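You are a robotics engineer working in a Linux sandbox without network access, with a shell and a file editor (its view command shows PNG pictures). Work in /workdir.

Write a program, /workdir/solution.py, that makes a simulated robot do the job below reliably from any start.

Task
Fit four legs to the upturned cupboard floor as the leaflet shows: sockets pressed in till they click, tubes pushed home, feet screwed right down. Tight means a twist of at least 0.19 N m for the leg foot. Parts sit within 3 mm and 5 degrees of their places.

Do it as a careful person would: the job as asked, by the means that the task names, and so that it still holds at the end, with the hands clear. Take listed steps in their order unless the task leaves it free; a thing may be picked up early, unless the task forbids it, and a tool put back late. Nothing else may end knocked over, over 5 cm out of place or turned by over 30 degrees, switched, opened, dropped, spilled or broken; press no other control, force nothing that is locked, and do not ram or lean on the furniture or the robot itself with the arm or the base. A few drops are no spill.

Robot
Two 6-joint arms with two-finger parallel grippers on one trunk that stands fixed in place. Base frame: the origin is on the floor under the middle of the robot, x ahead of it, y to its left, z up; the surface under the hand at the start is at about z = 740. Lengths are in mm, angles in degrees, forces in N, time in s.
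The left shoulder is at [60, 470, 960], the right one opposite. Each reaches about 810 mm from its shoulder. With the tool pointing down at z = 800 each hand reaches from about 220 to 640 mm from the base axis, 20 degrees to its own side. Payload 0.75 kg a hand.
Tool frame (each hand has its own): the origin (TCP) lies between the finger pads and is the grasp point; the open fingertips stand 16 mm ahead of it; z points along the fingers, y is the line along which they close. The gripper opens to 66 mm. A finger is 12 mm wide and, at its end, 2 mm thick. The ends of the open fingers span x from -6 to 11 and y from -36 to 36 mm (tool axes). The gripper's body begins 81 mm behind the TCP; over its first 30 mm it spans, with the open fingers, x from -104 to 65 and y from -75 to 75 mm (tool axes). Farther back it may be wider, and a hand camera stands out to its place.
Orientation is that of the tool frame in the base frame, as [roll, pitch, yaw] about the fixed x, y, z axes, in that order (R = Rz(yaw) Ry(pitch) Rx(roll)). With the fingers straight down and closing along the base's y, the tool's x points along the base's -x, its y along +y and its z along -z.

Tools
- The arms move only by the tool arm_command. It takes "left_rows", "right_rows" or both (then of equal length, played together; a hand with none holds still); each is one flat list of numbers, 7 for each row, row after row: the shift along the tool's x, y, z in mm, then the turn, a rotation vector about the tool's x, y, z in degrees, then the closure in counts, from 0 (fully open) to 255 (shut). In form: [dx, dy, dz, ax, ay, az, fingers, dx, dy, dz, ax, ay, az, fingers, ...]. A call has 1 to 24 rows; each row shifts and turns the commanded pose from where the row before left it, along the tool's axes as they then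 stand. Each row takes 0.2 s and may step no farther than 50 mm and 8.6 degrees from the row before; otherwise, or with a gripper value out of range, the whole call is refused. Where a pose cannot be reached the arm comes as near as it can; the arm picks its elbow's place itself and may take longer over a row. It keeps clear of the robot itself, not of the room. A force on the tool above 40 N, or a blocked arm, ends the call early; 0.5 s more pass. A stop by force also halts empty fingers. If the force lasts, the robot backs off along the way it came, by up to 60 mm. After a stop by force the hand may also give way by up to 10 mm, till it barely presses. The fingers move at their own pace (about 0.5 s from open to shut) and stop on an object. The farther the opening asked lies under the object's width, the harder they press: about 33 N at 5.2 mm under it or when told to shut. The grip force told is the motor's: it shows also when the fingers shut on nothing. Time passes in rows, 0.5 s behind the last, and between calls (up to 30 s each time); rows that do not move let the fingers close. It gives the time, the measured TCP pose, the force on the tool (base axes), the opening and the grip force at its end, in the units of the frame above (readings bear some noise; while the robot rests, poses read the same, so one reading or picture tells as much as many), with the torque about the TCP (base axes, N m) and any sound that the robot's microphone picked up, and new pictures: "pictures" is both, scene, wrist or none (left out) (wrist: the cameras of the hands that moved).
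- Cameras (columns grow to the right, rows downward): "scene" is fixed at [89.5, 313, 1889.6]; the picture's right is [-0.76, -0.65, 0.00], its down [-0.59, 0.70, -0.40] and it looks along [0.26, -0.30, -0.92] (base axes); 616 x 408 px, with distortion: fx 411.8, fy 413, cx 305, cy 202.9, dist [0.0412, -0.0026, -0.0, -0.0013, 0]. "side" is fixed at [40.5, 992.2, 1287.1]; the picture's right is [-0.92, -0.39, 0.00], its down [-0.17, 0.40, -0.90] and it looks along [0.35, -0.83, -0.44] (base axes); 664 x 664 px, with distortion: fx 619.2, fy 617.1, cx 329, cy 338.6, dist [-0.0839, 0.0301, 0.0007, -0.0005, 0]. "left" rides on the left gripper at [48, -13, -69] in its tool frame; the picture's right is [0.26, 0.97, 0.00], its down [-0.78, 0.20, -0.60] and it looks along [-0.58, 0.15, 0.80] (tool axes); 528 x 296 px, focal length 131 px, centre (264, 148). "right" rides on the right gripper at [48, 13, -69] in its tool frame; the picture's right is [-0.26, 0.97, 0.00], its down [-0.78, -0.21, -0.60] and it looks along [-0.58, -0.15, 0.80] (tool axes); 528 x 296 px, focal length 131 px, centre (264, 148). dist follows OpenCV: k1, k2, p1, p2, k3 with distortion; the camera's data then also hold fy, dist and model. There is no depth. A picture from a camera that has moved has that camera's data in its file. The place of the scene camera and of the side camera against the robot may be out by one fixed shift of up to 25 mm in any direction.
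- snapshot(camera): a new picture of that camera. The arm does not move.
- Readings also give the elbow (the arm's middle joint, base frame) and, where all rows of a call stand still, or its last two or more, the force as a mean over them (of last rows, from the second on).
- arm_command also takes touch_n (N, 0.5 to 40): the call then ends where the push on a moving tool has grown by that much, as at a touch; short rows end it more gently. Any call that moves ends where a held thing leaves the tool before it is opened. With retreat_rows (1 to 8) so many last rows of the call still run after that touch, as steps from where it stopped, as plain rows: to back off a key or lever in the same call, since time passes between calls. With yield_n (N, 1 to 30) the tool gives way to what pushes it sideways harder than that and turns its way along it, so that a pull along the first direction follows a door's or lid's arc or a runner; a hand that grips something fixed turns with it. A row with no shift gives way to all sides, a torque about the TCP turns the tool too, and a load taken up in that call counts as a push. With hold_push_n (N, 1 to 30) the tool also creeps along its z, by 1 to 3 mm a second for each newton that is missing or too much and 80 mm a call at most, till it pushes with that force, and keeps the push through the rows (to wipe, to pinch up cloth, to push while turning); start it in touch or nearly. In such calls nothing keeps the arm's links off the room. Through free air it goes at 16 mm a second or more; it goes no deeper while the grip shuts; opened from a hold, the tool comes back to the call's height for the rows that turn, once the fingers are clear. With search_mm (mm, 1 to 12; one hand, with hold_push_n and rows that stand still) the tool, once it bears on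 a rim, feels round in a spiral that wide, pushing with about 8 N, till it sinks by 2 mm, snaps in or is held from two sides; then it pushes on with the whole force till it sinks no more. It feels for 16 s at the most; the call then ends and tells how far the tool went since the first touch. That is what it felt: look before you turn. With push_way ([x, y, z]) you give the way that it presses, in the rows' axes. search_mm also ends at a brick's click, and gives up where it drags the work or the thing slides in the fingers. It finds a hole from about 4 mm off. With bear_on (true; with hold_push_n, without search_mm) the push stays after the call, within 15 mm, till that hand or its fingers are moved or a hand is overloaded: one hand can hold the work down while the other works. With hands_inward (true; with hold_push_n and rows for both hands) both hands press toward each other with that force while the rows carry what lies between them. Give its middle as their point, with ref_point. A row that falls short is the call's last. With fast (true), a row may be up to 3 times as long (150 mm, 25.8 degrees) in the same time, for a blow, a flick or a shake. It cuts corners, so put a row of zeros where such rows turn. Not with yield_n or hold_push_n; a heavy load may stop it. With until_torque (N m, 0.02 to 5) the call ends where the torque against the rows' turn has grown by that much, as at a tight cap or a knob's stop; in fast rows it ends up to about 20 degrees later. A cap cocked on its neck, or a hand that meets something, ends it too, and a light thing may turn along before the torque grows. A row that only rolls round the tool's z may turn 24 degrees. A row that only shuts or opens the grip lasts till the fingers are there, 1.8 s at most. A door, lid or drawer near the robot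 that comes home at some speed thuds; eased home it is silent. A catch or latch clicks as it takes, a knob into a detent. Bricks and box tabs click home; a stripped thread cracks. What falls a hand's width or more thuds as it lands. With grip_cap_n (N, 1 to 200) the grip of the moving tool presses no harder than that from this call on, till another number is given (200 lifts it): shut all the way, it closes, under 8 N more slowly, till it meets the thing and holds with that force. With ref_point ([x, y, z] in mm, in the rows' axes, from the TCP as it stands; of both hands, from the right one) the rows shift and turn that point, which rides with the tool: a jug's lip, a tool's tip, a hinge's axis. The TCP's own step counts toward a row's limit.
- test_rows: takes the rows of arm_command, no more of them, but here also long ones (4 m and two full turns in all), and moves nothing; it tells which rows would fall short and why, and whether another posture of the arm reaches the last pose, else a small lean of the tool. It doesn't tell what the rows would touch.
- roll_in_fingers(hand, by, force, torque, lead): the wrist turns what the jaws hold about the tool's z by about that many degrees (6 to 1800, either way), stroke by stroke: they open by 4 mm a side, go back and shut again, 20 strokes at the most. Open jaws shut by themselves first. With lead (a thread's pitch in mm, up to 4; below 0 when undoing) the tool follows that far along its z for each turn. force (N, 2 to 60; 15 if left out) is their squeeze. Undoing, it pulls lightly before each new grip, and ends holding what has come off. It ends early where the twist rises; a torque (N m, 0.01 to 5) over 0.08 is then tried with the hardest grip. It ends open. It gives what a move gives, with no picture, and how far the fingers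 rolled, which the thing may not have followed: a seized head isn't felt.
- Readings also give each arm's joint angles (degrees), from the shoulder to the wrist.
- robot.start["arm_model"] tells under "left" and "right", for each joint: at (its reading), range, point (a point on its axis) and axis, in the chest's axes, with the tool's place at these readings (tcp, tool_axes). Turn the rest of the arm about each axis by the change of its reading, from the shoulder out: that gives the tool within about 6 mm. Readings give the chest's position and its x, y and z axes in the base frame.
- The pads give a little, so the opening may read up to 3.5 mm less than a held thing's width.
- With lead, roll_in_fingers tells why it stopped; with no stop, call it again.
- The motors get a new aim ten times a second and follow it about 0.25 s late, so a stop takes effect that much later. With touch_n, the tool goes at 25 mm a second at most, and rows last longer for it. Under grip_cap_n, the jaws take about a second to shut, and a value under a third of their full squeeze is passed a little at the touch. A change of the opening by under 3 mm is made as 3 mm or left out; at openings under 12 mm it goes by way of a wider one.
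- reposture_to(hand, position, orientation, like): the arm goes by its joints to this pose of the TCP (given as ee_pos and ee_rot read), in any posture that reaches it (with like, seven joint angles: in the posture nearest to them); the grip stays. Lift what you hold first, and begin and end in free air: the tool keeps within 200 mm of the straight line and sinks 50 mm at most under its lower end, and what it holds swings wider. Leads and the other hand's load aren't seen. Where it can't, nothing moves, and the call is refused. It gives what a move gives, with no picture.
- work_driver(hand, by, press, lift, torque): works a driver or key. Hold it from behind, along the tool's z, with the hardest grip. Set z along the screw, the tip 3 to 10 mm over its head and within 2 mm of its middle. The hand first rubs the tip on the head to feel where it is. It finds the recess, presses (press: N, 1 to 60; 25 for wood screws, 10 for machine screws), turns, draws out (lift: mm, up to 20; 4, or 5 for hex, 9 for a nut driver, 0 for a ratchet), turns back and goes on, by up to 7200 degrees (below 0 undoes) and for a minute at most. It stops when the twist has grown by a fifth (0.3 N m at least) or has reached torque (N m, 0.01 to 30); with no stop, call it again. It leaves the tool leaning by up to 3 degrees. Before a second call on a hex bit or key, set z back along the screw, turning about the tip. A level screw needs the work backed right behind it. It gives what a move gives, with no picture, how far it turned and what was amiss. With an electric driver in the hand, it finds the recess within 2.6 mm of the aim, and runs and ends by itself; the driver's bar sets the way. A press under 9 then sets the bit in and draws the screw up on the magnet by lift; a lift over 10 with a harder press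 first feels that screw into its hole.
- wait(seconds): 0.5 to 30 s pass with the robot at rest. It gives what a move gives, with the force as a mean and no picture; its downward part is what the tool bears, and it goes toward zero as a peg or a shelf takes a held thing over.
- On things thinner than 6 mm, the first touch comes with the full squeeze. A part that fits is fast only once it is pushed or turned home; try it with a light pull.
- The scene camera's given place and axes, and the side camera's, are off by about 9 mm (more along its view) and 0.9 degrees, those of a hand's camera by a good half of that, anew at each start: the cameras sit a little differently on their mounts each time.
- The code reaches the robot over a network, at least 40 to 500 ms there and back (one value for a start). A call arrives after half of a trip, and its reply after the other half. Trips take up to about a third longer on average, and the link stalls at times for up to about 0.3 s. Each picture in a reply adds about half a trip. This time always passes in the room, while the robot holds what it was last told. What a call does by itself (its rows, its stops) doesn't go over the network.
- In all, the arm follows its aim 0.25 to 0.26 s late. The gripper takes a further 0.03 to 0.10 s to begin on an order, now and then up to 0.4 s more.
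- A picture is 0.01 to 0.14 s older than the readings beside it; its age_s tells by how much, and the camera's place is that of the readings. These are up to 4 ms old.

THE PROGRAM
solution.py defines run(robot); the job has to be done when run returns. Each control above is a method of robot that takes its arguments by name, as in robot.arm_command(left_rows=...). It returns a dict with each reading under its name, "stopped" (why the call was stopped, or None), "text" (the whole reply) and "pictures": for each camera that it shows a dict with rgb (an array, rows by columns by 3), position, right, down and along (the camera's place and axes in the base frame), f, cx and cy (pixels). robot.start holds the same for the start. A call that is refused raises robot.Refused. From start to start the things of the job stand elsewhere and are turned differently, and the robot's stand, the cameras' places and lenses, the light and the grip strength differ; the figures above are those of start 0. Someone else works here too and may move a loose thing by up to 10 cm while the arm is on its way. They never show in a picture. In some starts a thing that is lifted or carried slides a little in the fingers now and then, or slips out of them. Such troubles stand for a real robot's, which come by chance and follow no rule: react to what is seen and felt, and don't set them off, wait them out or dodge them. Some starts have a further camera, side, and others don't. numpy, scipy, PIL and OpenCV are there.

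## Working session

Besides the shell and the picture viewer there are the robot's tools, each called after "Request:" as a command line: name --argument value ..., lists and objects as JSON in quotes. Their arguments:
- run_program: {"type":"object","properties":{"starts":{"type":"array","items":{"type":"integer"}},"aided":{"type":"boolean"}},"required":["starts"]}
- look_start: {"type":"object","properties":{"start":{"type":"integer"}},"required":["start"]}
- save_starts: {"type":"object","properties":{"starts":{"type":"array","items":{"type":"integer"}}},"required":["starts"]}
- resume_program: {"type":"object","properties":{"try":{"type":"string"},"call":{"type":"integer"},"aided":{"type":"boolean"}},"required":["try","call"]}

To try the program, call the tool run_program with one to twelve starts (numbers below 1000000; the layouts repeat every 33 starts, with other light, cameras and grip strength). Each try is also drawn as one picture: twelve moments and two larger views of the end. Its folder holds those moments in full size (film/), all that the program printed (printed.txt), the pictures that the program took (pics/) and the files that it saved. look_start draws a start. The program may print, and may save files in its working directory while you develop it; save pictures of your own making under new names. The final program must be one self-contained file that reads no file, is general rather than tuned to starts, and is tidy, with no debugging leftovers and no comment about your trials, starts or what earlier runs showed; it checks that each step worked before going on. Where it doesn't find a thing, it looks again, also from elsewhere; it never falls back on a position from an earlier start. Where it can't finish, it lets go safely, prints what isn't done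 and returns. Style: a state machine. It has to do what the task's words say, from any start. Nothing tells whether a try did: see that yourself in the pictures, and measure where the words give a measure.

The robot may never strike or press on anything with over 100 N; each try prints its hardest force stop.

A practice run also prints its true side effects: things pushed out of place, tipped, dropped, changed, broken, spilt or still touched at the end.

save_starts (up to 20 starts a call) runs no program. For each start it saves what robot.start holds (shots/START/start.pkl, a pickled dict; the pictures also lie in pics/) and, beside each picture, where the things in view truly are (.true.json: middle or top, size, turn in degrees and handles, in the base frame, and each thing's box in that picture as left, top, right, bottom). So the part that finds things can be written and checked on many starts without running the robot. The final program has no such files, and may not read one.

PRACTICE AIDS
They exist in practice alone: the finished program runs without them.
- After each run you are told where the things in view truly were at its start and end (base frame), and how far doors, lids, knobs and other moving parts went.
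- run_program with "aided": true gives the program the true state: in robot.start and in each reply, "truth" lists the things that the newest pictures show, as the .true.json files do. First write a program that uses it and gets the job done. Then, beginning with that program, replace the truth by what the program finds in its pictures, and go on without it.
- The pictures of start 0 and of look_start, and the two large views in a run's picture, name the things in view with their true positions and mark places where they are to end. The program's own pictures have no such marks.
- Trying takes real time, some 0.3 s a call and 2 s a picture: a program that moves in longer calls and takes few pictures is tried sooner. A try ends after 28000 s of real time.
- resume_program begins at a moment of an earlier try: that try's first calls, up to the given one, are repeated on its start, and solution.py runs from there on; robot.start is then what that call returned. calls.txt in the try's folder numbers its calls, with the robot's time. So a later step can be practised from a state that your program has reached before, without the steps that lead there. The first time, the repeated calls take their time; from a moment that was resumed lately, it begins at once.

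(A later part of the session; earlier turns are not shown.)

```bash
cd /workdir; ls; cat build.sh; wc -l src/*; cat dx.py; echo ------; cat d11.py
```

```text
aj.py
an1.py
an2.py
an3.py
build.sh
cal0.pkl
cal24.pkl
calfits.pkl
cls.pkl
cls.py
d1.py
d10.py
d11.py
d2.py
d3.py
d4.py
d5.py
d6.py
d7.py
d8.py
d9.py
dx.py
e1.py
e10.py
e11.py
e12.py
e13.py
e14.py
e15.py
e16.py
e17.py
e18.py
e19.py
e2.py
e20.py
e21.py
e3.py
e4.py
e5.py
e6.py
e7.py
e8.py
e9.py
ed.py
ex1.py
ex2.py
ex_core.py
far.py
feat.pkl
feat.py
fs.py
geo.py
kin.py
lay.py
leaf.py
lib.py
lib_old.py
lint.py
maps.pkl
mont.py
pics
pm.py
runs
rv.py
s2.py
s3.py
s4.py
s5.py
seg.py
shots
show.py
sim.out
sim.py
solution.py
src
src_bak_ctx
src_bak_ctx2
src_bak_ctx3
src_bak_ctx4
st1.py
start0
t1.py
t10.py
t11.py
t12.py
t13.py
t14.py
t15.py
t16.py
t17.py
t18.py
t19.py
t2.py
t20.py
t21.py
t22.py
t23.py
t24.py
t25.py
t26.py
t3.py
t30.py
t31.py
t32.py
t33.py
t34.py
t35.py
t36.py
t4.py
t40.py
t41.py
t42.py
t43.py
t44.py
t45.py
t46.py
t47.py
t5.py
t50.py
t51.py
t52.py
t53.py
t54.py
t55.py
t56.py
t57.py
t58.py
t6.py
t7.py
t8.py
t9.py
tb.py
thr.py
tr.py
v
ws24.pkl
#!/bin/bash
# build.sh lib  -> lib.py (all modules) ; build.sh dev FILE -> solution.py with hooks ; build.sh final
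cd /workdir
cat src/[a-y]_*.py > lib.py
if [ "$1" = dev ]; then cat lib.py src/z_debug.py $2 > solution.py; fi
if [ "$1" = final ]; then cp lib.py solution.py; fi
   129 src/a_geometry.py
    59 src/b_kinematics.py
   306 src/c_view.py
   234 src/d_parts.py
    77 src/e_calibration.py
   282 src/f_survey.py
   278 src/g_arm.py
   440 src/h_planning.py
   458 src/i_skills.py
   240 src/j_job.py
   102 src/z_debug.py
  2605 total
RESUME = ('049_start104', 860, 'TIGHTEN')
def rep(L, tag):
    r = L.follow([], 0, pictures='wrist')
    T = {t['name'].split()[-1]: t for t in _things(r) if np.linalg.norm((np.array(t['centre']) - L.tool[:3, 3])[:2]) < 40 or 'panel' in t['name']}
    y = lambda k: T[k]['yaw'] if k in T else np.nan
    note('#### %s: rel %.0f tube %.0f sock %.0f q6 %.0f z %.1f F %.0f,%.0f,%.0f M %.2f tilt %s %s' % (tag, (y('foot') - y('tube')) % 360, y('tube'), y('socket'), L.q[5], L.tool[2, 3], *L.force, r[L.side + '_moment'][2], T.get('tube', {}).get('tilt'), L.sound or ''))
def spin(L, rows, step, rest=0, **o):
    try: r = L.follow([L.aim + k * np.array((0, 0, 0, 0, 0, step)) for k in range(1, rows + 1)], 50, rest=rest, **o)
    except Stopped as e: return 'S' + str(e).split()[3] + ('' if 'torque grew' in str(e) else 'F')
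    return '%.2f/%.2f' % (r[L.side + '_moment'][2], L.aim[5] - L.q[5])
def on_top(job):
    L, sk = job.arm, job.skills; foot = sk.see_foot(L, job.hole)
    tool = sk.over_foot(L, foot, SHAPES["foot"][-1, 2] + FINGERTIP_Z); L.open(TWIST_OPENING)
    L.settle(backed_off(tool, 11), tolerance=1.0); return tool
def down(L, tool): L.advance_to(backed_off(tool, 3), -UP, 4.0, tolerance=0.8); L.lower(12.0)
def restroke(L, tool, touch=True):
    L.relax(); L.advance(UP * 14, 8); L.roll(-157 - L.q[5]); L.settle(backed_off(tool, 11), tolerance=1.0)
    if touch: down(L, tool)
def run(robot): dev_run(robot, body)
def grip_foot(job):
    L, sk = job.arm, job.skills
    tool = sk.over_foot(L, sk.see_foot(L, job.hole), GRIP_AT["foot"][0])
    L.settle(backed_off(tool, 26), tolerance=1.2); L.advance_to(tool, -UP, 9.0, tolerance=1.0); sk.grip(L, "foot", 56.0); L.sound = None
def fast(L, rows, step, **o):
    L.aim = L.aim + (0, 0, 0, 0, 0, rows * step)
    try: r = L.send([[0, 0, 0, 0, 0, step, L.closure]] * rows, fast=True, **o)
    except Stopped as e: return 'S' + str(e).split()[3] + ('' if 'torque grew' in str(e) else 'F')
    return '%.2f/%.2f' % (r[L.side + '_moment'][2], L.aim[5] - L.q[5])
------
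def body(job, state):
    L, sk = job.arm, job.skills; grip_foot(job); rep(L, 'start')
    L.press(20, 31); rep(L, 'slow ' + spin(L, 8, 7))
    L.press(31); rep(L, 'quick ' + spin(L, 4, 22.5))
    L.press(31); rep(L, 'fast ' + fast(L, 2, 70))
    sk.let_go(L, 66, 36.); rep(L, 'free'); grip_foot(job)
    t = np.cross(UP, heading(bearing(L, L.tool[:3, 3]))); t *= -np.sign(t @ job.world.corner_way(job.hole))
    L.press(20, 28); p0 = L.tool[:3, 3]
    for k in range(7):
        L.follow(np.linspace(L.aim, L.aim + L.give((4.0 if k == 0 else 2.0) * t), 3)[1:], 6, rest=1)
        s = spin(L, 6, 7); rep(L, 'side %d %s moved %.1f Ft %.1f' % (4 + 2 * k, s, (L.tool[:3, 3] - p0) @ t, -L.force @ t))
        if L.sound: break
    L.follow(np.linspace(L.aim, L.aim - L.give((4 + 2 * k) * t), 5)[1:], 6, rest=2); rep(L, 'back')
    sk.let_go(L, 66, 36.); rep(L, 'end')
    grip_foot(job); L.roll(150); r = job.robot.roll_in_fingers(hand=L.side, by=180, force=30, torque=0.25, lead=4); note('####', r['text'][:420].replace('\n', ' ')); L.read(r); L.aim = L.q.copy(); L.closure = 0; rep(L, 'rif')
```

```bash
cd /workdir; cat src/g_arm.py
```

```text
# ---------------------------------------------------------------------------------------------
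# Moving an arm
# ---------------------------------------------------------------------------------------------

# What the microphone tells when a socket clicks in and when it is levered out.
CLICK, UNCLICK = "snap", "pop"


class Trouble(Exception):
    """A step did not go as planned."""


class Stopped(Trouble):
    """The robot ended a move early."""


def closure_for(opening):
    return int(round(255 * (1 - opening / FULL_OPENING)))


class Arm:
    """Steers one arm in its joints, making up for their play, sag and softness.

    aim holds the joint angles of the commanded pose and q the measured ones. A joint follows its
    aim only once the friction is overcome; sense tells which way each one was last drawn.
    """

    PLAY = np.array([0.6, 1.1, 1.0, 0.25, 0.4, 0.6])
    SAG = np.array([0.0, -0.9, -0.3, 0.0, 0.0, 0.0])
    STIFFNESS = np.array([1.4, 4.1, 4.1, 1.5, 1.5, 1.0])

    def __init__(self, robot, side):
        self.robot, self.side = robot, side
        self.sign = 1 if side == "left" else -1
        self.shoulder = np.add(robot.start["chest position"], robot.start["arm_model"][side]["point"][1])
        self.held, self.closure, self.sound = None, 0, None
        self.read(robot.start)
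        mount = inverse(forward(self.shoulder, self.q)) @ camera_pose(robot.start["pictures"][side])
        self.calibration = Calibration(self.shoulder, mount)
        self.aim, self.sense, self.slack = self.q.copy(), np.zeros(6), np.zeros(6)

    @property
    def tool(self):
        return self.calibration.tool(self.q)

    @property
    def load(self):
        """The held part in the base frame."""
        return self.held.moved(self.tool)

    @property
    def tip(self):
        """The lower end of the held part in the tool's frame."""
        return transform(self.held.frame, UP * SHAPES[self.held.kind][0, 1])

    @property
    def grips(self):
        return self.closure == 255 and self.opening > 20

    def tool_for(self, target):
        """The nearest tool pose in which the held part is at a target."""
        return motion_between(self.load, target) @ self.tool

    def read(self, reply):
        def value(name):
            return reply[f"{self.side}_{name}"]
        rotation = Rotation.from_euler("xyz", value("ee_rot"), degrees=True).as_matrix()
        self.q = backward(self.shoulder, pose(rotation, value("ee_pos")))
        self.force = np.array(reply.get(f"{self.side}_mean force", value("wrist_force")))
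        self.opening, self.readings = value("finger_gap"), value("joint angles")
        for sound in (CLICK, UNCLICK):
            if sound in str(reply.get("heard", "")):
                self.sound = sound

    def send(self, rows, **options):
        reply = self.robot.arm_command(**{f"{self.side}_rows": [float(x) for x in np.ravel(rows)]}, **options)
        self.read(reply)
        if "stopped in row" in (reply["stopped"] or ""):
            self.aim, self.sense, self.slack = self.q.copy(), np.zeros(6), self.SAG
            raise Stopped(reply["stopped"])
        if self.held and not self.grips:
            raise Trouble(f"the {self.held.kind} slipped out of the {self.side} hand")
        return reply

    def rows_to(self, goal, step):
        """Rows that take the aim to the goal, evenly in the joints and at most step mm apart."""
        rolling = np.abs(goal - self.aim)[:5].max() < 1e-6
        for count in itertools.count(1):
            frames = [forward(self.shoulder, q) for q in np.linspace(self.aim, goal, count + 1)]
            moves = [inverse(a) @ b for a, b in zip(frames, frames[1:])]
            rows = np.array([[*move[:3, 3], *to_rotvec(move[:3, :3]), self.closure] for move in moves])
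            if (np.linalg.norm(rows[:, :3], axis=1).max() <= step
                    and np.linalg.norm(rows[:, 3:6], axis=1).max() <= (23.0 if rolling else 8.4)):
                break
        if rolling:
            rows[:, :5] = 0.0
        self.aim = np.array(goal)
        return list(rows)

    def follow(self, aims, step, rest=1, **options):
        """Plays a series of aims and then some rows at rest."""
        rows = [row for aim in aims for row in self.rows_to(aim, step)] + [[0] * 6 + [self.closure]] * rest
        while len(rows) > 24:
            self.send(rows[:22])
            rows = rows[22:]
        return self.send(rows, **options)

    def anchor(self):
        """Makes the robot's commanded pose equal to the aim; for use in free air."""
        frame = forward(self.shoulder, self.aim)
        angles = Rotation.from_matrix(frame[:3, :3]).as_euler("xyz", degrees=True)
        self.read(self.robot.reposture_to(hand=self.side, position=frame[:3, 3].tolist(),
                                          orientation=angles.tolist(), like=list(self.readings)))

    def travel(self, route):
        """Goes through free air by way of some postures."""
        self.follow([q + self.SAG for q in route], 32 if self.held else 45)
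        self.sense, self.slack = np.zeros(6), self.SAG

    def sense_for(self, q, way):
        change = self.calibration.joints(shifted(self.calibration.tool(q), 10 * unit(way))) - q
        return np.where(change < -0.03, -1.0, 1.0)

    def turn_round(self, changes):
        """How far the aims have to move before the joints follow these changes."""
        sense = np.where(np.abs(changes) > 0.1, np.sign(changes), self.sense)
        taken_up = (sense - self.sense) * self.PLAY / 2
        self.sense, self.slack = sense, self.slack + taken_up
        return taken_up

    def hook(self, target, sense):
        """Moves the joints to a target so that each arrives in the given sense."""
        error = target - self.q
        ahead = error * sense
        hooked = (self.sense != sense) | (ahead < -0.06)
        unknown = self.PLAY * (self.sense != sense) * np.where(self.sense == 0, 0.3, 0.8)
        goal = self.aim + np.where(hooked | (ahead > 0), error, 0) + sense * unknown
        start = np.where(hooked & (ahead < 1.6 * self.PLAY), goal - sense * 1.6 * self.PLAY, self.aim)
        shares = ([0, 0] if np.any(start != self.aim) else []) + [0.45, 0.75, 0.92, 1]
        self.follow([start + (goal - start) * share for share in shares], 12)
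        self.sense = sense

    def trim(self, tip, offset):
        """Shifts a point of the tool a little by the wrist joints alone, which have the least play."""
        here = transform(self.tool, tip)
        slopes = [transform(self.calibration.tool(self.q + step), tip) - here for step in np.eye(6)[3:5]]
        changes = np.r_[0, 0, 0, np.linalg.lstsq(np.transpose(slopes), offset, rcond=None)[0], 0]
        self.follow([self.aim + changes + self.turn_round(changes) / 2], 12, rest=2)

    def settle(self, tool, way=-UP, tip=(0, 0, 0), tolerance=1.0):
        """Brings a point of the tool onto its line of approach, with the play taken up for that way."""
        target = self.calibration.joints(tool)
        sense = self.sense_for(target, way)
        for _ in range(5):
            miss = transform(self.tool, tip) - transform(tool, tip)
            along = miss @ unit(way)
            aside = miss - along * unit(way)
            if (not np.array_equal(sense[:3], self.sense[:3]) or np.linalg.norm(aside) > 3.2 or abs(along) > 4.0
                    or angle_between(self.tool[:3, 2], tool[:3, 2]) > 1.5):
                self.hook(target, sense)
            elif np.linalg.norm(aside) > tolerance:
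                self.trim(tip, -aside)
            else:
                break
            if np.abs(self.aim - self.q).max() > 4.0:
                raise Trouble(f"the {self.side} arm does not get to its place")
        self.slack = self.aim - self.q

    def advance(self, offset, step=4.0, force=(0, 0, 0)):
        """Shifts the tool a short way in a straight line, on which it builds up a force."""
        here, count = self.tool, int(np.ceil(np.linalg.norm(offset) / 15))
        changes = [self.calibration.joints(shifted(here, np.multiply(offset, k / count))) - self.q
                   + self.give(force) * k / count for k in range(1, count + 1)]
        taken_up = self.turn_round(changes[-1])
        self.follow([self.aim + taken_up + change for change in [0] + changes], step)

    def advance_to(self, tool, way, stage, tip=(0, 0, 0), tolerance=1.5):
        """Steers a point of the tool to its place in stages, until it is there or held up; gives the miss."""
        def miss():
            return transform(tool, tip) - transform(self.tool, tip)

        due, friction = miss() @ way, np.clip(self.force[2], 3.0, 6.0)
        for _ in range(16):
            rest = miss() @ way
            if rest < 1.5 or rest - due > 18.0 or self.force[2] > friction + 6.0:
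                break
            length = rest / np.ceil(rest / stage)
            self.advance(way * length)
            due -= length
            aside = miss() - (miss() @ way) * way
            if self.force[2] < friction + 2.5 and np.linalg.norm(aside) > tolerance:
                self.trim(tip, aside)
        return np.linalg.norm(miss() - min(miss() @ way, 0.0) * way)

    def lower(self, distance):
        """Goes straight down until the tool is held up, so far at the most."""
        self.advance_to(shifted(self.tool, -UP * distance), -UP, 5.0, tolerance=np.inf)

    def stir(self, angle):
        """Swings the wrist in a spiral, out to an angle and back."""
        turns = np.linspace(0, 1, 23)[1:]
        radii = angle * np.interp(turns, (0, 0.1, 0.55, 0.85, 1), (0, 0.5, 1, 1, 0))
        swings = [(0, 0, 0, *heading(1100 * turn)[:2] * radius, 0) for turn, radius in zip(turns, radii)]
        self.follow(self.aim + np.array(swings), 12, rest=2)

    def give(self, force, q=None):
        """How far the aim has to lead the joints for the tool to exert a force."""
        return joint_torques(self.shoulder, self.q if q is None else q, force) / self.STIFFNESS

    def press(self, *levels, until=None):
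        """Presses straight down until the force reads each level in turn, or until a sound is heard."""
        start, lead = self.tool, self.give(-UP)
        for newtons in np.repeat(levels, 3):
            missing = min(newtons - self.force[2], 38.0 - np.linalg.norm(self.force))
            if missing > 2.0 and not (until and self.sound == until):
                exerted = lead @ (self.aim - self.q - self.slack) / (lead @ lead)
                sunk = self.calibration.joints(shifted(start, UP * (self.tool[2, 3] - start[2, 3])))
                goal = sunk + self.slack + lead * (exerted + 0.9 * missing)
                with contextlib.suppress(Stopped):
                    self.follow(np.linspace(self.aim, goal, 4)[1:], 6, rest=2)

    def shove(self, newtons):
        """Adds a short push to a press; the robot's force limit ends it."""
        with contextlib.suppress(Stopped):
            self.follow([self.aim + self.give(-UP * newtons)], 50)

    def drag(self, goal, force):
        """Draws the tool to a place in stages, each of which makes up for the last, while it exerts a force."""
        start = self.tool[:3, 3]
        way, length = unit(goal - start), np.linalg.norm(goal - start)
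        for done in [*np.arange(22, length - 10, 28), *[length] * 4]:
            offset = start + way * done - self.tool[:3, 3]
            if self.force[2] > 8.0:
                offset[2] = max(offset[2], 0.0)
            if offset @ way > 3.0 and np.linalg.norm(self.force) < 32.0:
                self.advance(offset, 5, force)
                force = 0 * force

    def relax(self):
        """Takes all load off the tool without moving it."""
        self.follow([self.q + self.slack - self.sense * self.PLAY / 2], 6)
        self.slack = self.slack - self.sense * self.PLAY / 2
        self.sense = np.zeros(6)

    def roll(self, angle):
        self.follow([self.aim + (0, 0, 0, 0, 0, angle)], 1, rest=2)

    def twist(self, **options):
        """Rolls on while the press grows until the robot ends the move; tells whether the torque ended it."""
        row = self.give(-UP * 2.5) + (0, 0, 0, 0, 0, 7)
        try:
            self.follow([self.aim + count * row for count in range(1, 13)], 50, **options)
        except Stopped as stop:
            return "torque grew" in str(stop)
        return False

    def rest(self):
        self.follow([], 0, rest=2)

    def open(self, opening=FULL_OPENING):
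        self.held, self.closure = None, closure_for(opening)
        self.rest()

    def shut(self, width):
        """Closes the fingers in small steps, so that they do not fling a part that they meet askew."""
        steps = [closure_for(opening) for opening in np.arange(self.opening - 4, width - 3, -4)]
        self.closure = 255
        self.send([[0] * 6 + [closure] for closure in [*steps, 255, 255]])

    def picture(self):
        return self.follow([], 0, pictures="wrist")["pictures"][self.side]

    def look(self):
        view = View(self.picture(), self.calibration.camera(self.q))
        view.block_hand(self.tool, self.opening, 1.5)
        return view
```

```bash
cd /workdir; cat src/i_skills.py
```

```text
# ---------------------------------------------------------------------------------------------
# Skills: looking, picking, placing, fitting, screwing and sliding
# ---------------------------------------------------------------------------------------------

# Poses from which an arm is calibrated: place from the panel's middle (y towards the arm's side),
# height, roll of the hand, lean, and direction of the lean.
CALIBRATION_POSES = [(-20, 80, 990, 0, 0, 0), (-60, 80, 930, -90, 0, 0), (-60, 20, 930, -160, 0, 0),
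                     (-80, 130, 930, -40, 25, -70), (0, 80, 930, 0, 25, 0), (-60, 80, 930, 90, 0, 0),
                     (-60, 80, 930, 160, 0, 0), (-80, 150, 930, 40, 25, 70), (-130, 190, 940, 0, -20, 0),
                     (-80, 120, 905, -30, 0, 0)]

# The gap at which a part is lined up over its seat.
HOVER = 7.0

# A foot's thread, the roll of one stroke, and the torque beyond the wrist's friction (N m) that shows it tight.
THREAD_DEPTH, THREAD_TURNS = 12.0, 3
STROKE = 315.0
TIGHT_TORQUE = 0.09
TWIST_OPENING = 41.0
MOST_STROKES = 7


def park(arm, planner=None):
    goal = backward(arm.shoulder, pose(tool_down(-88 * arm.sign), arm.shoulder + (10, -255 * arm.sign, 100)))
    if np.abs(goal - arm.q).max() > 3:
        arm.travel(planner.route(arm, goal) if planner else [goal])
        arm.anchor()


def calibration_shots(arm, panel):
    shots = []
    for x, y, z, roll, lean, direction in CALIBRATION_POSES:
        place = np.array([*transform(panel, (x, y * arm.sign, 0))[:2], z])
        rotation = tool_down(bearing(arm, place) + direction * arm.sign, lean) @ rot_z((roll + direction) * arm.sign)
        limit = 545 + WRIST_TO_TCP * np.sin(np.radians(lean)) * np.cos(np.radians(direction)) - max(0, z - 930) / 2
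        place -= heading(bearing(arm, place)) * max(0.0, distance_from(arm, place) - limit)
        arm.travel([arm.calibration.joints(pose(rotation, place))])
        picture = arm.picture()
        shots.append((arm.q, picture))
    return shots


class Skills:
    """What an arm can do on the table; each skill checks its result and raises Trouble if it fails."""

    def __init__(self, world):
        self.world, self.planner = world, Planner(world)

    def go(self, arm, tool):
        arm.travel(self.planner.route(arm, arm.calibration.joints(tool)))

    # --- looking -----------------------------------------------------------------------------

    def look_at(self, arm, point, distance=200.0, aside=0.0):
        """A view of a point from above, or None if the arm has no place for it."""
        for lean in (0, 15, 30, 45):
            rotation = from_rotvec(heading(bearing(arm, point)) * aside) @ tool_down(bearing(arm, point), lean)
            tool = backed_off(pose(rotation, point), distance)
            if self.planner.easiest(arm, [[tool]], arm.opening if arm.held else FULL_OPENING, arm.held):
                self.go(arm, tool)
                if arm.closure and not arm.held:
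                    arm.open()
                return arm.look()
        return None

    def sweep(self, arm, count):
        """Views of all the table that is nearer to this arm than to the other; each count has its own."""
        views = []
        for ring, radius in enumerate((300, 470, 640)):
            for angle in np.arange(-80 - 11 * (count % 3), 60, np.degrees(230 / radius))[::(-1) ** ring]:
                point = np.array([*(arm.shoulder + radius * heading(angle * arm.sign))[:2], LIP_Z])
                if self.world.inside_table(point) > -10 and point[1] * arm.sign > -40:
                    views.append(self.look_at(arm, point))
        return [view for view in views if view]

    def look_around(self, arm, point):
        """Looks at a place from two sides and notes the loose parts there."""
        point = np.array([*point[:2], LIP_Z])
        views = [view for view in (self.look_at(arm, point, 190.0, aside) for aside in (15, -15)) if view]
        if views:
            self.see_panel(views[-1], point)
            update_parts(views, self.world, point, 160.0)

    def see_panel(self, view, near, load=None, guess=None):
        """The panel as this view shows it, truest at the place near, or None; the world takes it over."""
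        pivot, believed = np.array([*near[:2], BOARD_Z]), self.world.panel
        steps = level_grid(pose(), (-1, 2), (-1, 2), 1).reshape(-1, 3)
        starts = [shifted(believed, 10 * step) for step in steps]
        if guess is not None:
            starts += [shifted(guess, 24 * step) for step in steps]
        options = []
        for start in starts:
            parts = replace(self.world, panel=start).parts() + ([load] if load else [])
            busy = view.blocked | view.mask(outline_of(parts), grow=3)
            fit = align([view], lambda v, frame: panel_edges(v, frame, busy), start, pivot,
                        (0.4, 0.4, 2, 8, 8, 2), (7, 5, 3, 2, 2))
            shift = transform(fit.frame @ inverse(believed), pivot) - pivot
            support = panel_support(view, fit.frame, busy)
            as_believed = guess is None and np.linalg.norm(shift) < 15
            if (support > 0.4 and fit.share > 0.6 and abs(shift[2]) < 6
                    and (as_believed or seats_show(view, fit.frame, self.world.legs))):
                options.append((support + fit.share - 0.01 * min(np.linalg.norm(shift), 20), fit.frame))
        if not options:
            return None
        frame = max(options, key=lambda option: option[0])[1]
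        self.world.panel = levelled(frame)
        return frame

    def locate_panel(self, arm):
        """Looks for the panel from above, also where it has been moved."""
        believed = self.world.panel
        for aside, towards_arm in ((0, 0), (15, 80), (-15, 160)):
            point = transform(believed, (-30, towards_arm * arm.sign, 0))
            if view := self.look_at(arm, point, 230.0, aside):
                guess = search_panel(view, believed, 180, 18, self.world.racks)
                if self.see_panel(view, point, arm.held and arm.load, guess) is not None:
                    return
        raise Trouble("the panel is not in sight")

    def see_load(self, arm, view):
        """Measures how the held part sits between the fingers."""
        tool = arm.tool
        others = outline_of(self.world.parts() + [lip_of(self.world.panel)])
        fit = None
        for slides in ([0], [-5, 5, 10, 16]):
            fits = [align_part([view], Part(arm.held.kind, shifted(arm.load.frame, -UP * slide)), others,
                               (0.7, 5, 0.7, 4, 0.7, 4), (6, 4, 3, 2, 2), tool[:3, :3]) for slide in slides]
            fit = max(fits + ([fit] if fit else []), key=lambda f: f.share)
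            if fit.share > 0.75:
                break
        if fit.share > 0.45:
            arm.held = Part(arm.held.kind, inverse(tool) @ fit.frame)

    def see_seat(self, view, hole, load):
        """Finds a bare hole, or the socket in it, and shifts the panel to agree; tells whether it is in sight."""
        world = self.world
        kind = "socket" if world.legs[hole] else "hole"
        seat = standing(kind, *world.hole(hole, FITTED_Z[kind]))
        others = outline_of(world.parts(but=seat) + [load, lip_of(world.panel)])
        starts = [np.zeros(3)] + [8 * heading(angle) for angle in range(0, 360, 60)]
        fits = [align_part([view], Part(kind, shifted(seat.frame, start)), others, (0.3, 0.3, 0.3, 6, 6, 0.5),
                           (5, 3, 2, 2), floor=BOARD_Z) for start in starts]
        fit = max(fits, key=lambda f: f.found * f.share)
        if fit.found < 24 or fit.share < 0.6:
            return False
        world.panel = shifted(world.panel, (fit.frame[:3, 3] - seat.centre) * (1, 1, 0))
        return True

    def see_fallen(self, arm, hole, kind):
        """Notes a part that has fallen into the seat for which it was meant."""
        world = self.world
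        view = self.look_at(arm, world.hole(hole, FITTED_Z[kind]), 110.0, 15)
        if view is None or self.see_panel(view, world.hole(hole)) is None:
            return
        others = outline_of(world.parts() + [lip_of(world.panel)])
        fits = [align_part([view], standing(kind, *world.hole(hole, FITTED_Z[kind] + height)), others,
                           (2, 2, 2, 2, 2, 4), (4, 3, 2, 2), floor=BOARD_Z) for height in (0, 6, 12)]
        fit = max(fits, key=lambda f: f.share)
        part = Part(kind, fit.frame)
        if fit.found > 15 and fit.share > 0.7 and world.on_seat(part):
            world.loose.append(part)

    def feel_height(self, arm):
        """Touches a bare place with the shut fingers and corrects the arm's height by it."""
        spots, rooms = self.planner.free_spots(standing("tube", 0, 0, 0), True, ())
        radii = distance_from(arm, spots)
        costs = np.abs(radii - 470) + 9 * np.maximum(0, radii - 570) + np.maximum(0, 80 - rooms) - 8 * spots[:, 2]
        order = np.argsort(costs)[:40]
        tools = [pose(tool_down(bearing(arm, spot)), spot + UP * FINGERTIP_Z) for spot in spots[order]]
        best = self.planner.easiest(arm, [[shifted(tool, UP * height) for height in (12, 60, 120)] for tool in tools],
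                                    PUSH_OPENING, extras=list(costs[order] / 20))
        if best is None:
            return
        tool = tools[best[0]]
        arm.open(PUSH_OPENING)
        arm.travel(self.planner.route(arm, within_reach(arm, shifted(tool, UP * 190))))
        self.go(arm, shifted(tool, UP * 22))
        arm.settle(shifted(tool, UP * 12), tolerance=3.0)
        arm.lower(24.0)
        arm.press(11)
        error = arm.tool[2, 3] - tool[2, 3]
        if abs(error) < 7.0:
            arm.calibration = arm.calibration.raised(-error)
        arm.relax()
        arm.advance(UP * 40, 12)
        arm.travel([within_reach(arm, shifted(tool, UP * 190))])
        arm.open()

    # --- picking and placing -----------------------------------------------------------------

    def approach(self, grasp):
        """Goes to a part and looks; gives it, or None if it is not as thought, which the world then knows."""
        arm, world, planned = grasp.arm, self.world, grasp.part
        arm.open(grasp.opening)
        self.go(arm, backed_off(grasp.tool, 55))
        if not world.on_seat(planned):
            update_parts([arm.look()], world, planned.centre, 70.0)
        if world.like(planned) is None:
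            self.look_around(arm, planned.centre)
            if world.like(planned):
                arm.open(grasp.opening)
                self.go(arm, backed_off(grasp.tool, 55))
        return world.like(planned)

    def grip(self, arm, kind, width):
        arm.shut(width)
        if not -6.0 < arm.opening - width < 2.5:
            raise Trouble(f"the fingers did not close on the {kind} as they should")

    def pick(self, grasp):
        """Picks a part up; False if the grasp has to be planned anew."""
        arm, world, part = grasp.arm, self.world, self.approach(grasp)
        if part is None:
            return False
        tool = motion_between(grasp.part, upright_if_nearly(part)) @ grasp.tool
        way, short = tool[:3, 2], 26.0 if abs(grasp.pitch) > 20 else 23.0
        if self.planner.room([tool, backed_off(tool, short)], grasp.opening, but=part).min() < -1.5:
            return False
        arm.settle(backed_off(tool, short + 4), way, tolerance=2.5)
        fit = align_part([arm.look()], part, outline_of(world.parts(but=part) + [lip_of(world.panel)]),
                         (2, 2, 2, 4, 4, 2), (5, 3, 2, 2), floor=world.floor(part.centre))
        if fit.share < (0.45 if part.kind == "tube" else 0.75):
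            arm.advance(-30 * way, 12)
            world.loose.remove(part)
            self.look_around(arm, part.centre)
            return False
        seen, point = Part(part.kind, fit.frame), UP * grip_height(part.kind, grasp.pitch)
        tool[:3, 3] += transform(seen.frame, point) - transform(upright_if_nearly(part).frame, point)
        arm.settle(backed_off(tool, short + 2), way, tolerance=1.3)
        if arm.advance_to(tool, way, 9.0) > 5.0:
            raise Trouble(f"the fingers did not get down around the {part.kind}")
        self.grip(arm, part.kind, grasp.width)
        held = seen.moved(inverse(arm.tool))
        centred = about(held.centre, turn_onto(held.axis, held.axis * (1, 0, 1)), (0, -held.centre[1], 0))
        arm.held = held.moved(centred)
        world.loose.remove(part)
        if part.tilt > 60:
            world.toppled.add(part.kind)
        gripped = arm.opening
        arm.advance(UP * 30, 8)
        if arm.opening < gripped - 3.0:
            self.put_down(arm, grasp.opening)
            raise Trouble(f"the {part.kind} slides in the fingers")
        return True

    def bring(self, arm, target, gap, tolerance):
        """Brings the held part exactly to a gap above the target."""
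        arm.settle(shifted(arm.tool_for(target), UP * gap), tip=arm.tip, tolerance=tolerance)

    def let_go(self, arm, opening, rise=45.0):
        arm.relax()
        arm.open(opening)
        arm.advance(-rise * arm.tool[:3, 2], 10)

    def put_down(self, arm, opening):
        """Lowers the held part until it rests, and lets go of it."""
        gap = arm.load.points()[:, 2].min() - self.world.floor(arm.load.centre)
        if gap > 20:
            arm.advance(-UP * (gap - 15), 8)
        arm.lower(min(gap, 20) + 18)
        self.world.loose.append(arm.load)
        self.let_go(arm, opening)

    def set_down(self, arm, target, opening):
        tool = self.planner.placing(arm, arm.held, target, arm.opening + 10, gap=9.0)
        if tool is None:
            raise Trouble(f"no posture for setting the {target.kind} down")
        self.go(arm, shifted(tool, UP * 28))
        self.see_load(arm, arm.look())
        self.bring(arm, target, 10.0, 3.0)
        self.put_down(arm, opening)

    def get_clear(self, arm):
        """Takes the load off a hand, lets go of what it does not properly hold, and backs it off."""
        held, arm.held = arm.held, None
        arm.relax()
        arm.rest()
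        if held and arm.grips:
            arm.held = held
        else:
            for step in (4, 12):
                arm.open(min(FULL_OPENING, arm.opening + step))
        arm.travel([within_reach(arm, shifted(arm.tool, UP * 40) if arm.held else backed_off(arm.tool, 45))])
        arm.anchor()

    # --- fitting -----------------------------------------------------------------------------

    def see_target(self, arm, hole, gap=None):
        """Looks at the held part and its seat, from a gap above it; gives the part as it is to be fitted."""
        kind = arm.held.kind
        for _ in range(3):
            if gap:
                viewpoint = at_mouth(self.world, hole, kind).moved(pose(None, step_aside(arm, arm.tool, kind)))
                self.bring(arm, viewpoint, gap, 3.0)
            view = arm.look()
            self.see_load(arm, view)
            if self.see_seat(view, hole, arm.load):
                return standing(kind, *self.world.hole(hole, FITTED_Z[kind]))
            self.world.mishaps.append(arm.tool)
            self.locate_panel(arm)
            self.carry_to_seat(arm, hole)
        raise Trouble("the seat is not in plain sight")

    def carry_to_seat(self, arm, hole):
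        kind = arm.held.kind
        tool = self.planner.fitting(arm, arm.held, hole, arm.opening + 10)
        if tool is None:
            raise Trouble(f"no posture for fitting the {kind}")
        self.go(arm, arm.calibration.tool(within_reach(arm, shifted(tool, UP * 24 + step_aside(arm, tool, kind)))))

    def fit(self, arm, hole):
        """Lowers the held part into its seat, a little aside at each new try, and pushes it home."""
        kind = arm.held.kind
        push_home = {"socket": self.press_socket, "tube": self.push_tube, "foot": self.start_foot}[kind]
        self.carry_to_seat(arm, hole)
        self.see_target(arm, hole)
        for nudge in [np.zeros(3)] * 2 + [2.0 * heading(angle) for angle in range(0, 360, 72)]:
            seat = self.see_target(arm, hole, HOVER + 1)
            entry = Part(kind, shifted(seat.frame, nudge + UP * ENTRY[kind]))
            self.bring(arm, entry, HOVER, 1.2)
            arm.advance_to(shifted(arm.tool_for(entry), UP * 1.5), -UP, 4.0, arm.tip, 0.8)
            if kind == "socket":
                arm.sound = None
            for attempt in range(2):
                if attempt:
                    arm.stir(1.1 if kind == "foot" else 1.6)
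                arm.lower(arm.load.centre[2] - entry.centre[2] + FREE_WAY[kind] + 4.0)
                inside = arm.load.centre[2] < entry.centre[2] - FREE_WAY[kind] / 2
                if inside:
                    break
            if push_home(arm, seat, inside):
                self.world.legs[hole].append(kind)
                self.keep_clicked(arm)
                self.let_go(arm, min(FULL_OPENING, arm.opening + 21))
                return
            arm.relax()
            arm.advance(UP * (entry.centre[2] + HOVER + 6 - arm.load.centre[2]), 6)
        if kind == "tube" and kind in self.world.toppled:
            arm.held = arm.held.flipped()
        raise Trouble(f"the {kind} does not go into its seat")

    def press_socket(self, arm, _seat, inside):
        arm.press(14, 22, 29, 36, until=CLICK)
        for extra in (12, 24) if inside else ():
            if arm.sound != CLICK:
                arm.press(20, 34, until=CLICK)
                arm.shove(extra)
        return arm.sound == CLICK

    def push_tube(self, arm, seat, inside):
        if inside:
            arm.press(15, 28)
        return arm.load.centre[2] < seat.centre[2] + 3.0

    def start_foot(self, arm, seat, inside):
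        if inside:
            arm.press(12)
        return arm.load.centre[2] < seat.centre[2] + THREAD_DEPTH + 4.0

    def keep_clicked(self, arm):
        """Presses on the gripped leg if its socket has been levered out."""
        if arm.sound == UNCLICK:
            arm.sound = None
            self.press_socket(arm, None, True)

    # --- screwing ----------------------------------------------------------------------------

    def see_foot(self, arm, hole):
        """Looks down on the foot of a leg, with the board behind it."""
        world = self.world
        arm.open()
        for turn in (0, 60, -60):
            above = world.hole(hole, FITTED_Z["foot"] + THREAD_DEPTH + GRIP_AT["foot"][0] + 26)
            way = rot_z(turn) @ world.corner_way(hole)
            roll = (bearing(arm, above) - np.degrees(np.arctan2(way[1], way[0]))) % 360 - 180
            tool = pose(tool_down(bearing(arm, above)) @ rot_z(np.clip(roll, -STROKE / 2, STROKE / 2)), above)
            self.go(arm, tool)
            arm.settle(tool, tolerance=3.0)
            view, place = arm.look(), world.hole(hole, FITTED_Z["foot"])
            others = [part for part in world.parts() if np.linalg.norm((part.centre - place)[:2]) > 30]
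            guesses = [standing("foot", *(place + UP * height)) for height in np.linspace(0, THREAD_DEPTH, 3)]
            fits = [align_part([view], guess, outline_of(others + [lip_of(world.panel)]),
                               (0.5, 0.5, 0.5, 4, 4, 4), (6, 4, 3, 2, 2)) for guess in guesses]
            fit = max(fits, key=lambda f: f.share)
            if fit.share > 0.6:
                return Part("foot", fit.frame)
            self.locate_panel(arm)
        if not world.strokes[hole]:
            world.legs[hole].remove("foot")
        raise Trouble("the foot is not on its tube")

    def over_foot(self, arm, foot, height):
        """Rolls the hand back for a stroke; gives the tool pose on the foot's axis at a height from its middle."""
        place = transform(foot.frame, UP * height)
        tool = pose(tool_down(bearing(arm, place)) @ rot_z(-STROKE / 2), place)
        arm.roll(arm.calibration.joints(tool)[5] - arm.q[5])
        return tool

    def screw(self, arm, hole):
        """Turns a foot one stroke down its thread, pressing on it, since the tube is loose in its socket."""
        world = self.world
        tool = self.over_foot(arm, self.see_foot(arm, hole), GRIP_AT["foot"][0])
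        arm.settle(backed_off(tool, 26), tolerance=1.2)
        if arm.advance_to(tool, -UP, 9.0, tolerance=1.0) > 4.0:
            raise Trouble("the fingers did not get down around the foot")
        self.grip(arm, "foot", grip_width("foot", GRIP_AT["foot"][0]))
        arm.press(18)
        before = arm.tool[2, 3]
        arm.roll(STROKE)
        world.strokes[hole] += 1
        if before - arm.tool[2, 3] < 2.3 and world.strokes[hole] * STROKE > THREAD_TURNS * 360:
            world.seated.add(hole)
        self.keep_clicked(arm)
        self.let_go(arm, FULL_OPENING, 36.0)

    def tighten(self, arm, hole):
        """Twists a foot that is down by the fingertips on its top, which can press harder than a grip holds."""
        world, foot = self.world, self.see_foot(arm, hole)
        world.seated.remove(hole)
        if foot.centre[2] > FITTED_Z["foot"] + THREAD_DEPTH / 2:
            return
        tool = self.over_foot(arm, foot, SHAPES["foot"][-1, 2] + FINGERTIP_Z)
        arm.open(TWIST_OPENING)
        arm.settle(backed_off(tool, 11), tolerance=1.0)
        arm.advance_to(backed_off(tool, 3), -UP, 4.0, tolerance=0.8)
        arm.lower(12.0)
        for _ in range(2):
            with contextlib.suppress(Stopped):
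                arm.press(20, 30)
                arm.roll(20)
                arm.twist()
        arm.press(15)
        if arm.twist(until_torque=TIGHT_TORQUE):
            world.tight.add(hole)
        self.let_go(arm, TWIST_OPENING, 20.0)

    # --- sliding the panel -------------------------------------------------------------------

    def slide_panel(self, push):
        """Puts the shut fingers behind an edge of the panel and pushes it."""
        arm, world, before = push.arm, self.world, self.world.panel
        arm.open(PUSH_OPENING)
        self.go(arm, shifted(push.start, UP * 35))
        arm.settle(shifted(push.start, UP * 18), tolerance=2.0)
        if arm.advance_to(push.start, -UP, 9.0, tolerance=3.0) > PUSH_DEPTH + 1.0:
            raise Trouble("the fingers did not get down behind the panel")
        riding_up = np.tan(np.radians(max(0.0, push.slope - 20)))
        with contextlib.suppress(Stopped):
            arm.drag(push.end[:3, 3], 6.0 * (unit(push.way) - UP * riding_up))
        short = max(0.0, (push.end - arm.tool)[:3, 3] @ unit(push.way))
        world.panel = shifted(before, unit(push.way) * max(0.0, np.linalg.norm(push.way) - short))
        arm.relax()
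        arm.advance(UP * 35 - unit(push.way) * 8, 10)
        self.locate_panel(arm)
        if (world.panel - before)[:3, 3] @ unit(push.way) < 0.5 * np.linalg.norm(push.way) - 4:
            raise Trouble("the panel does not slide")
```

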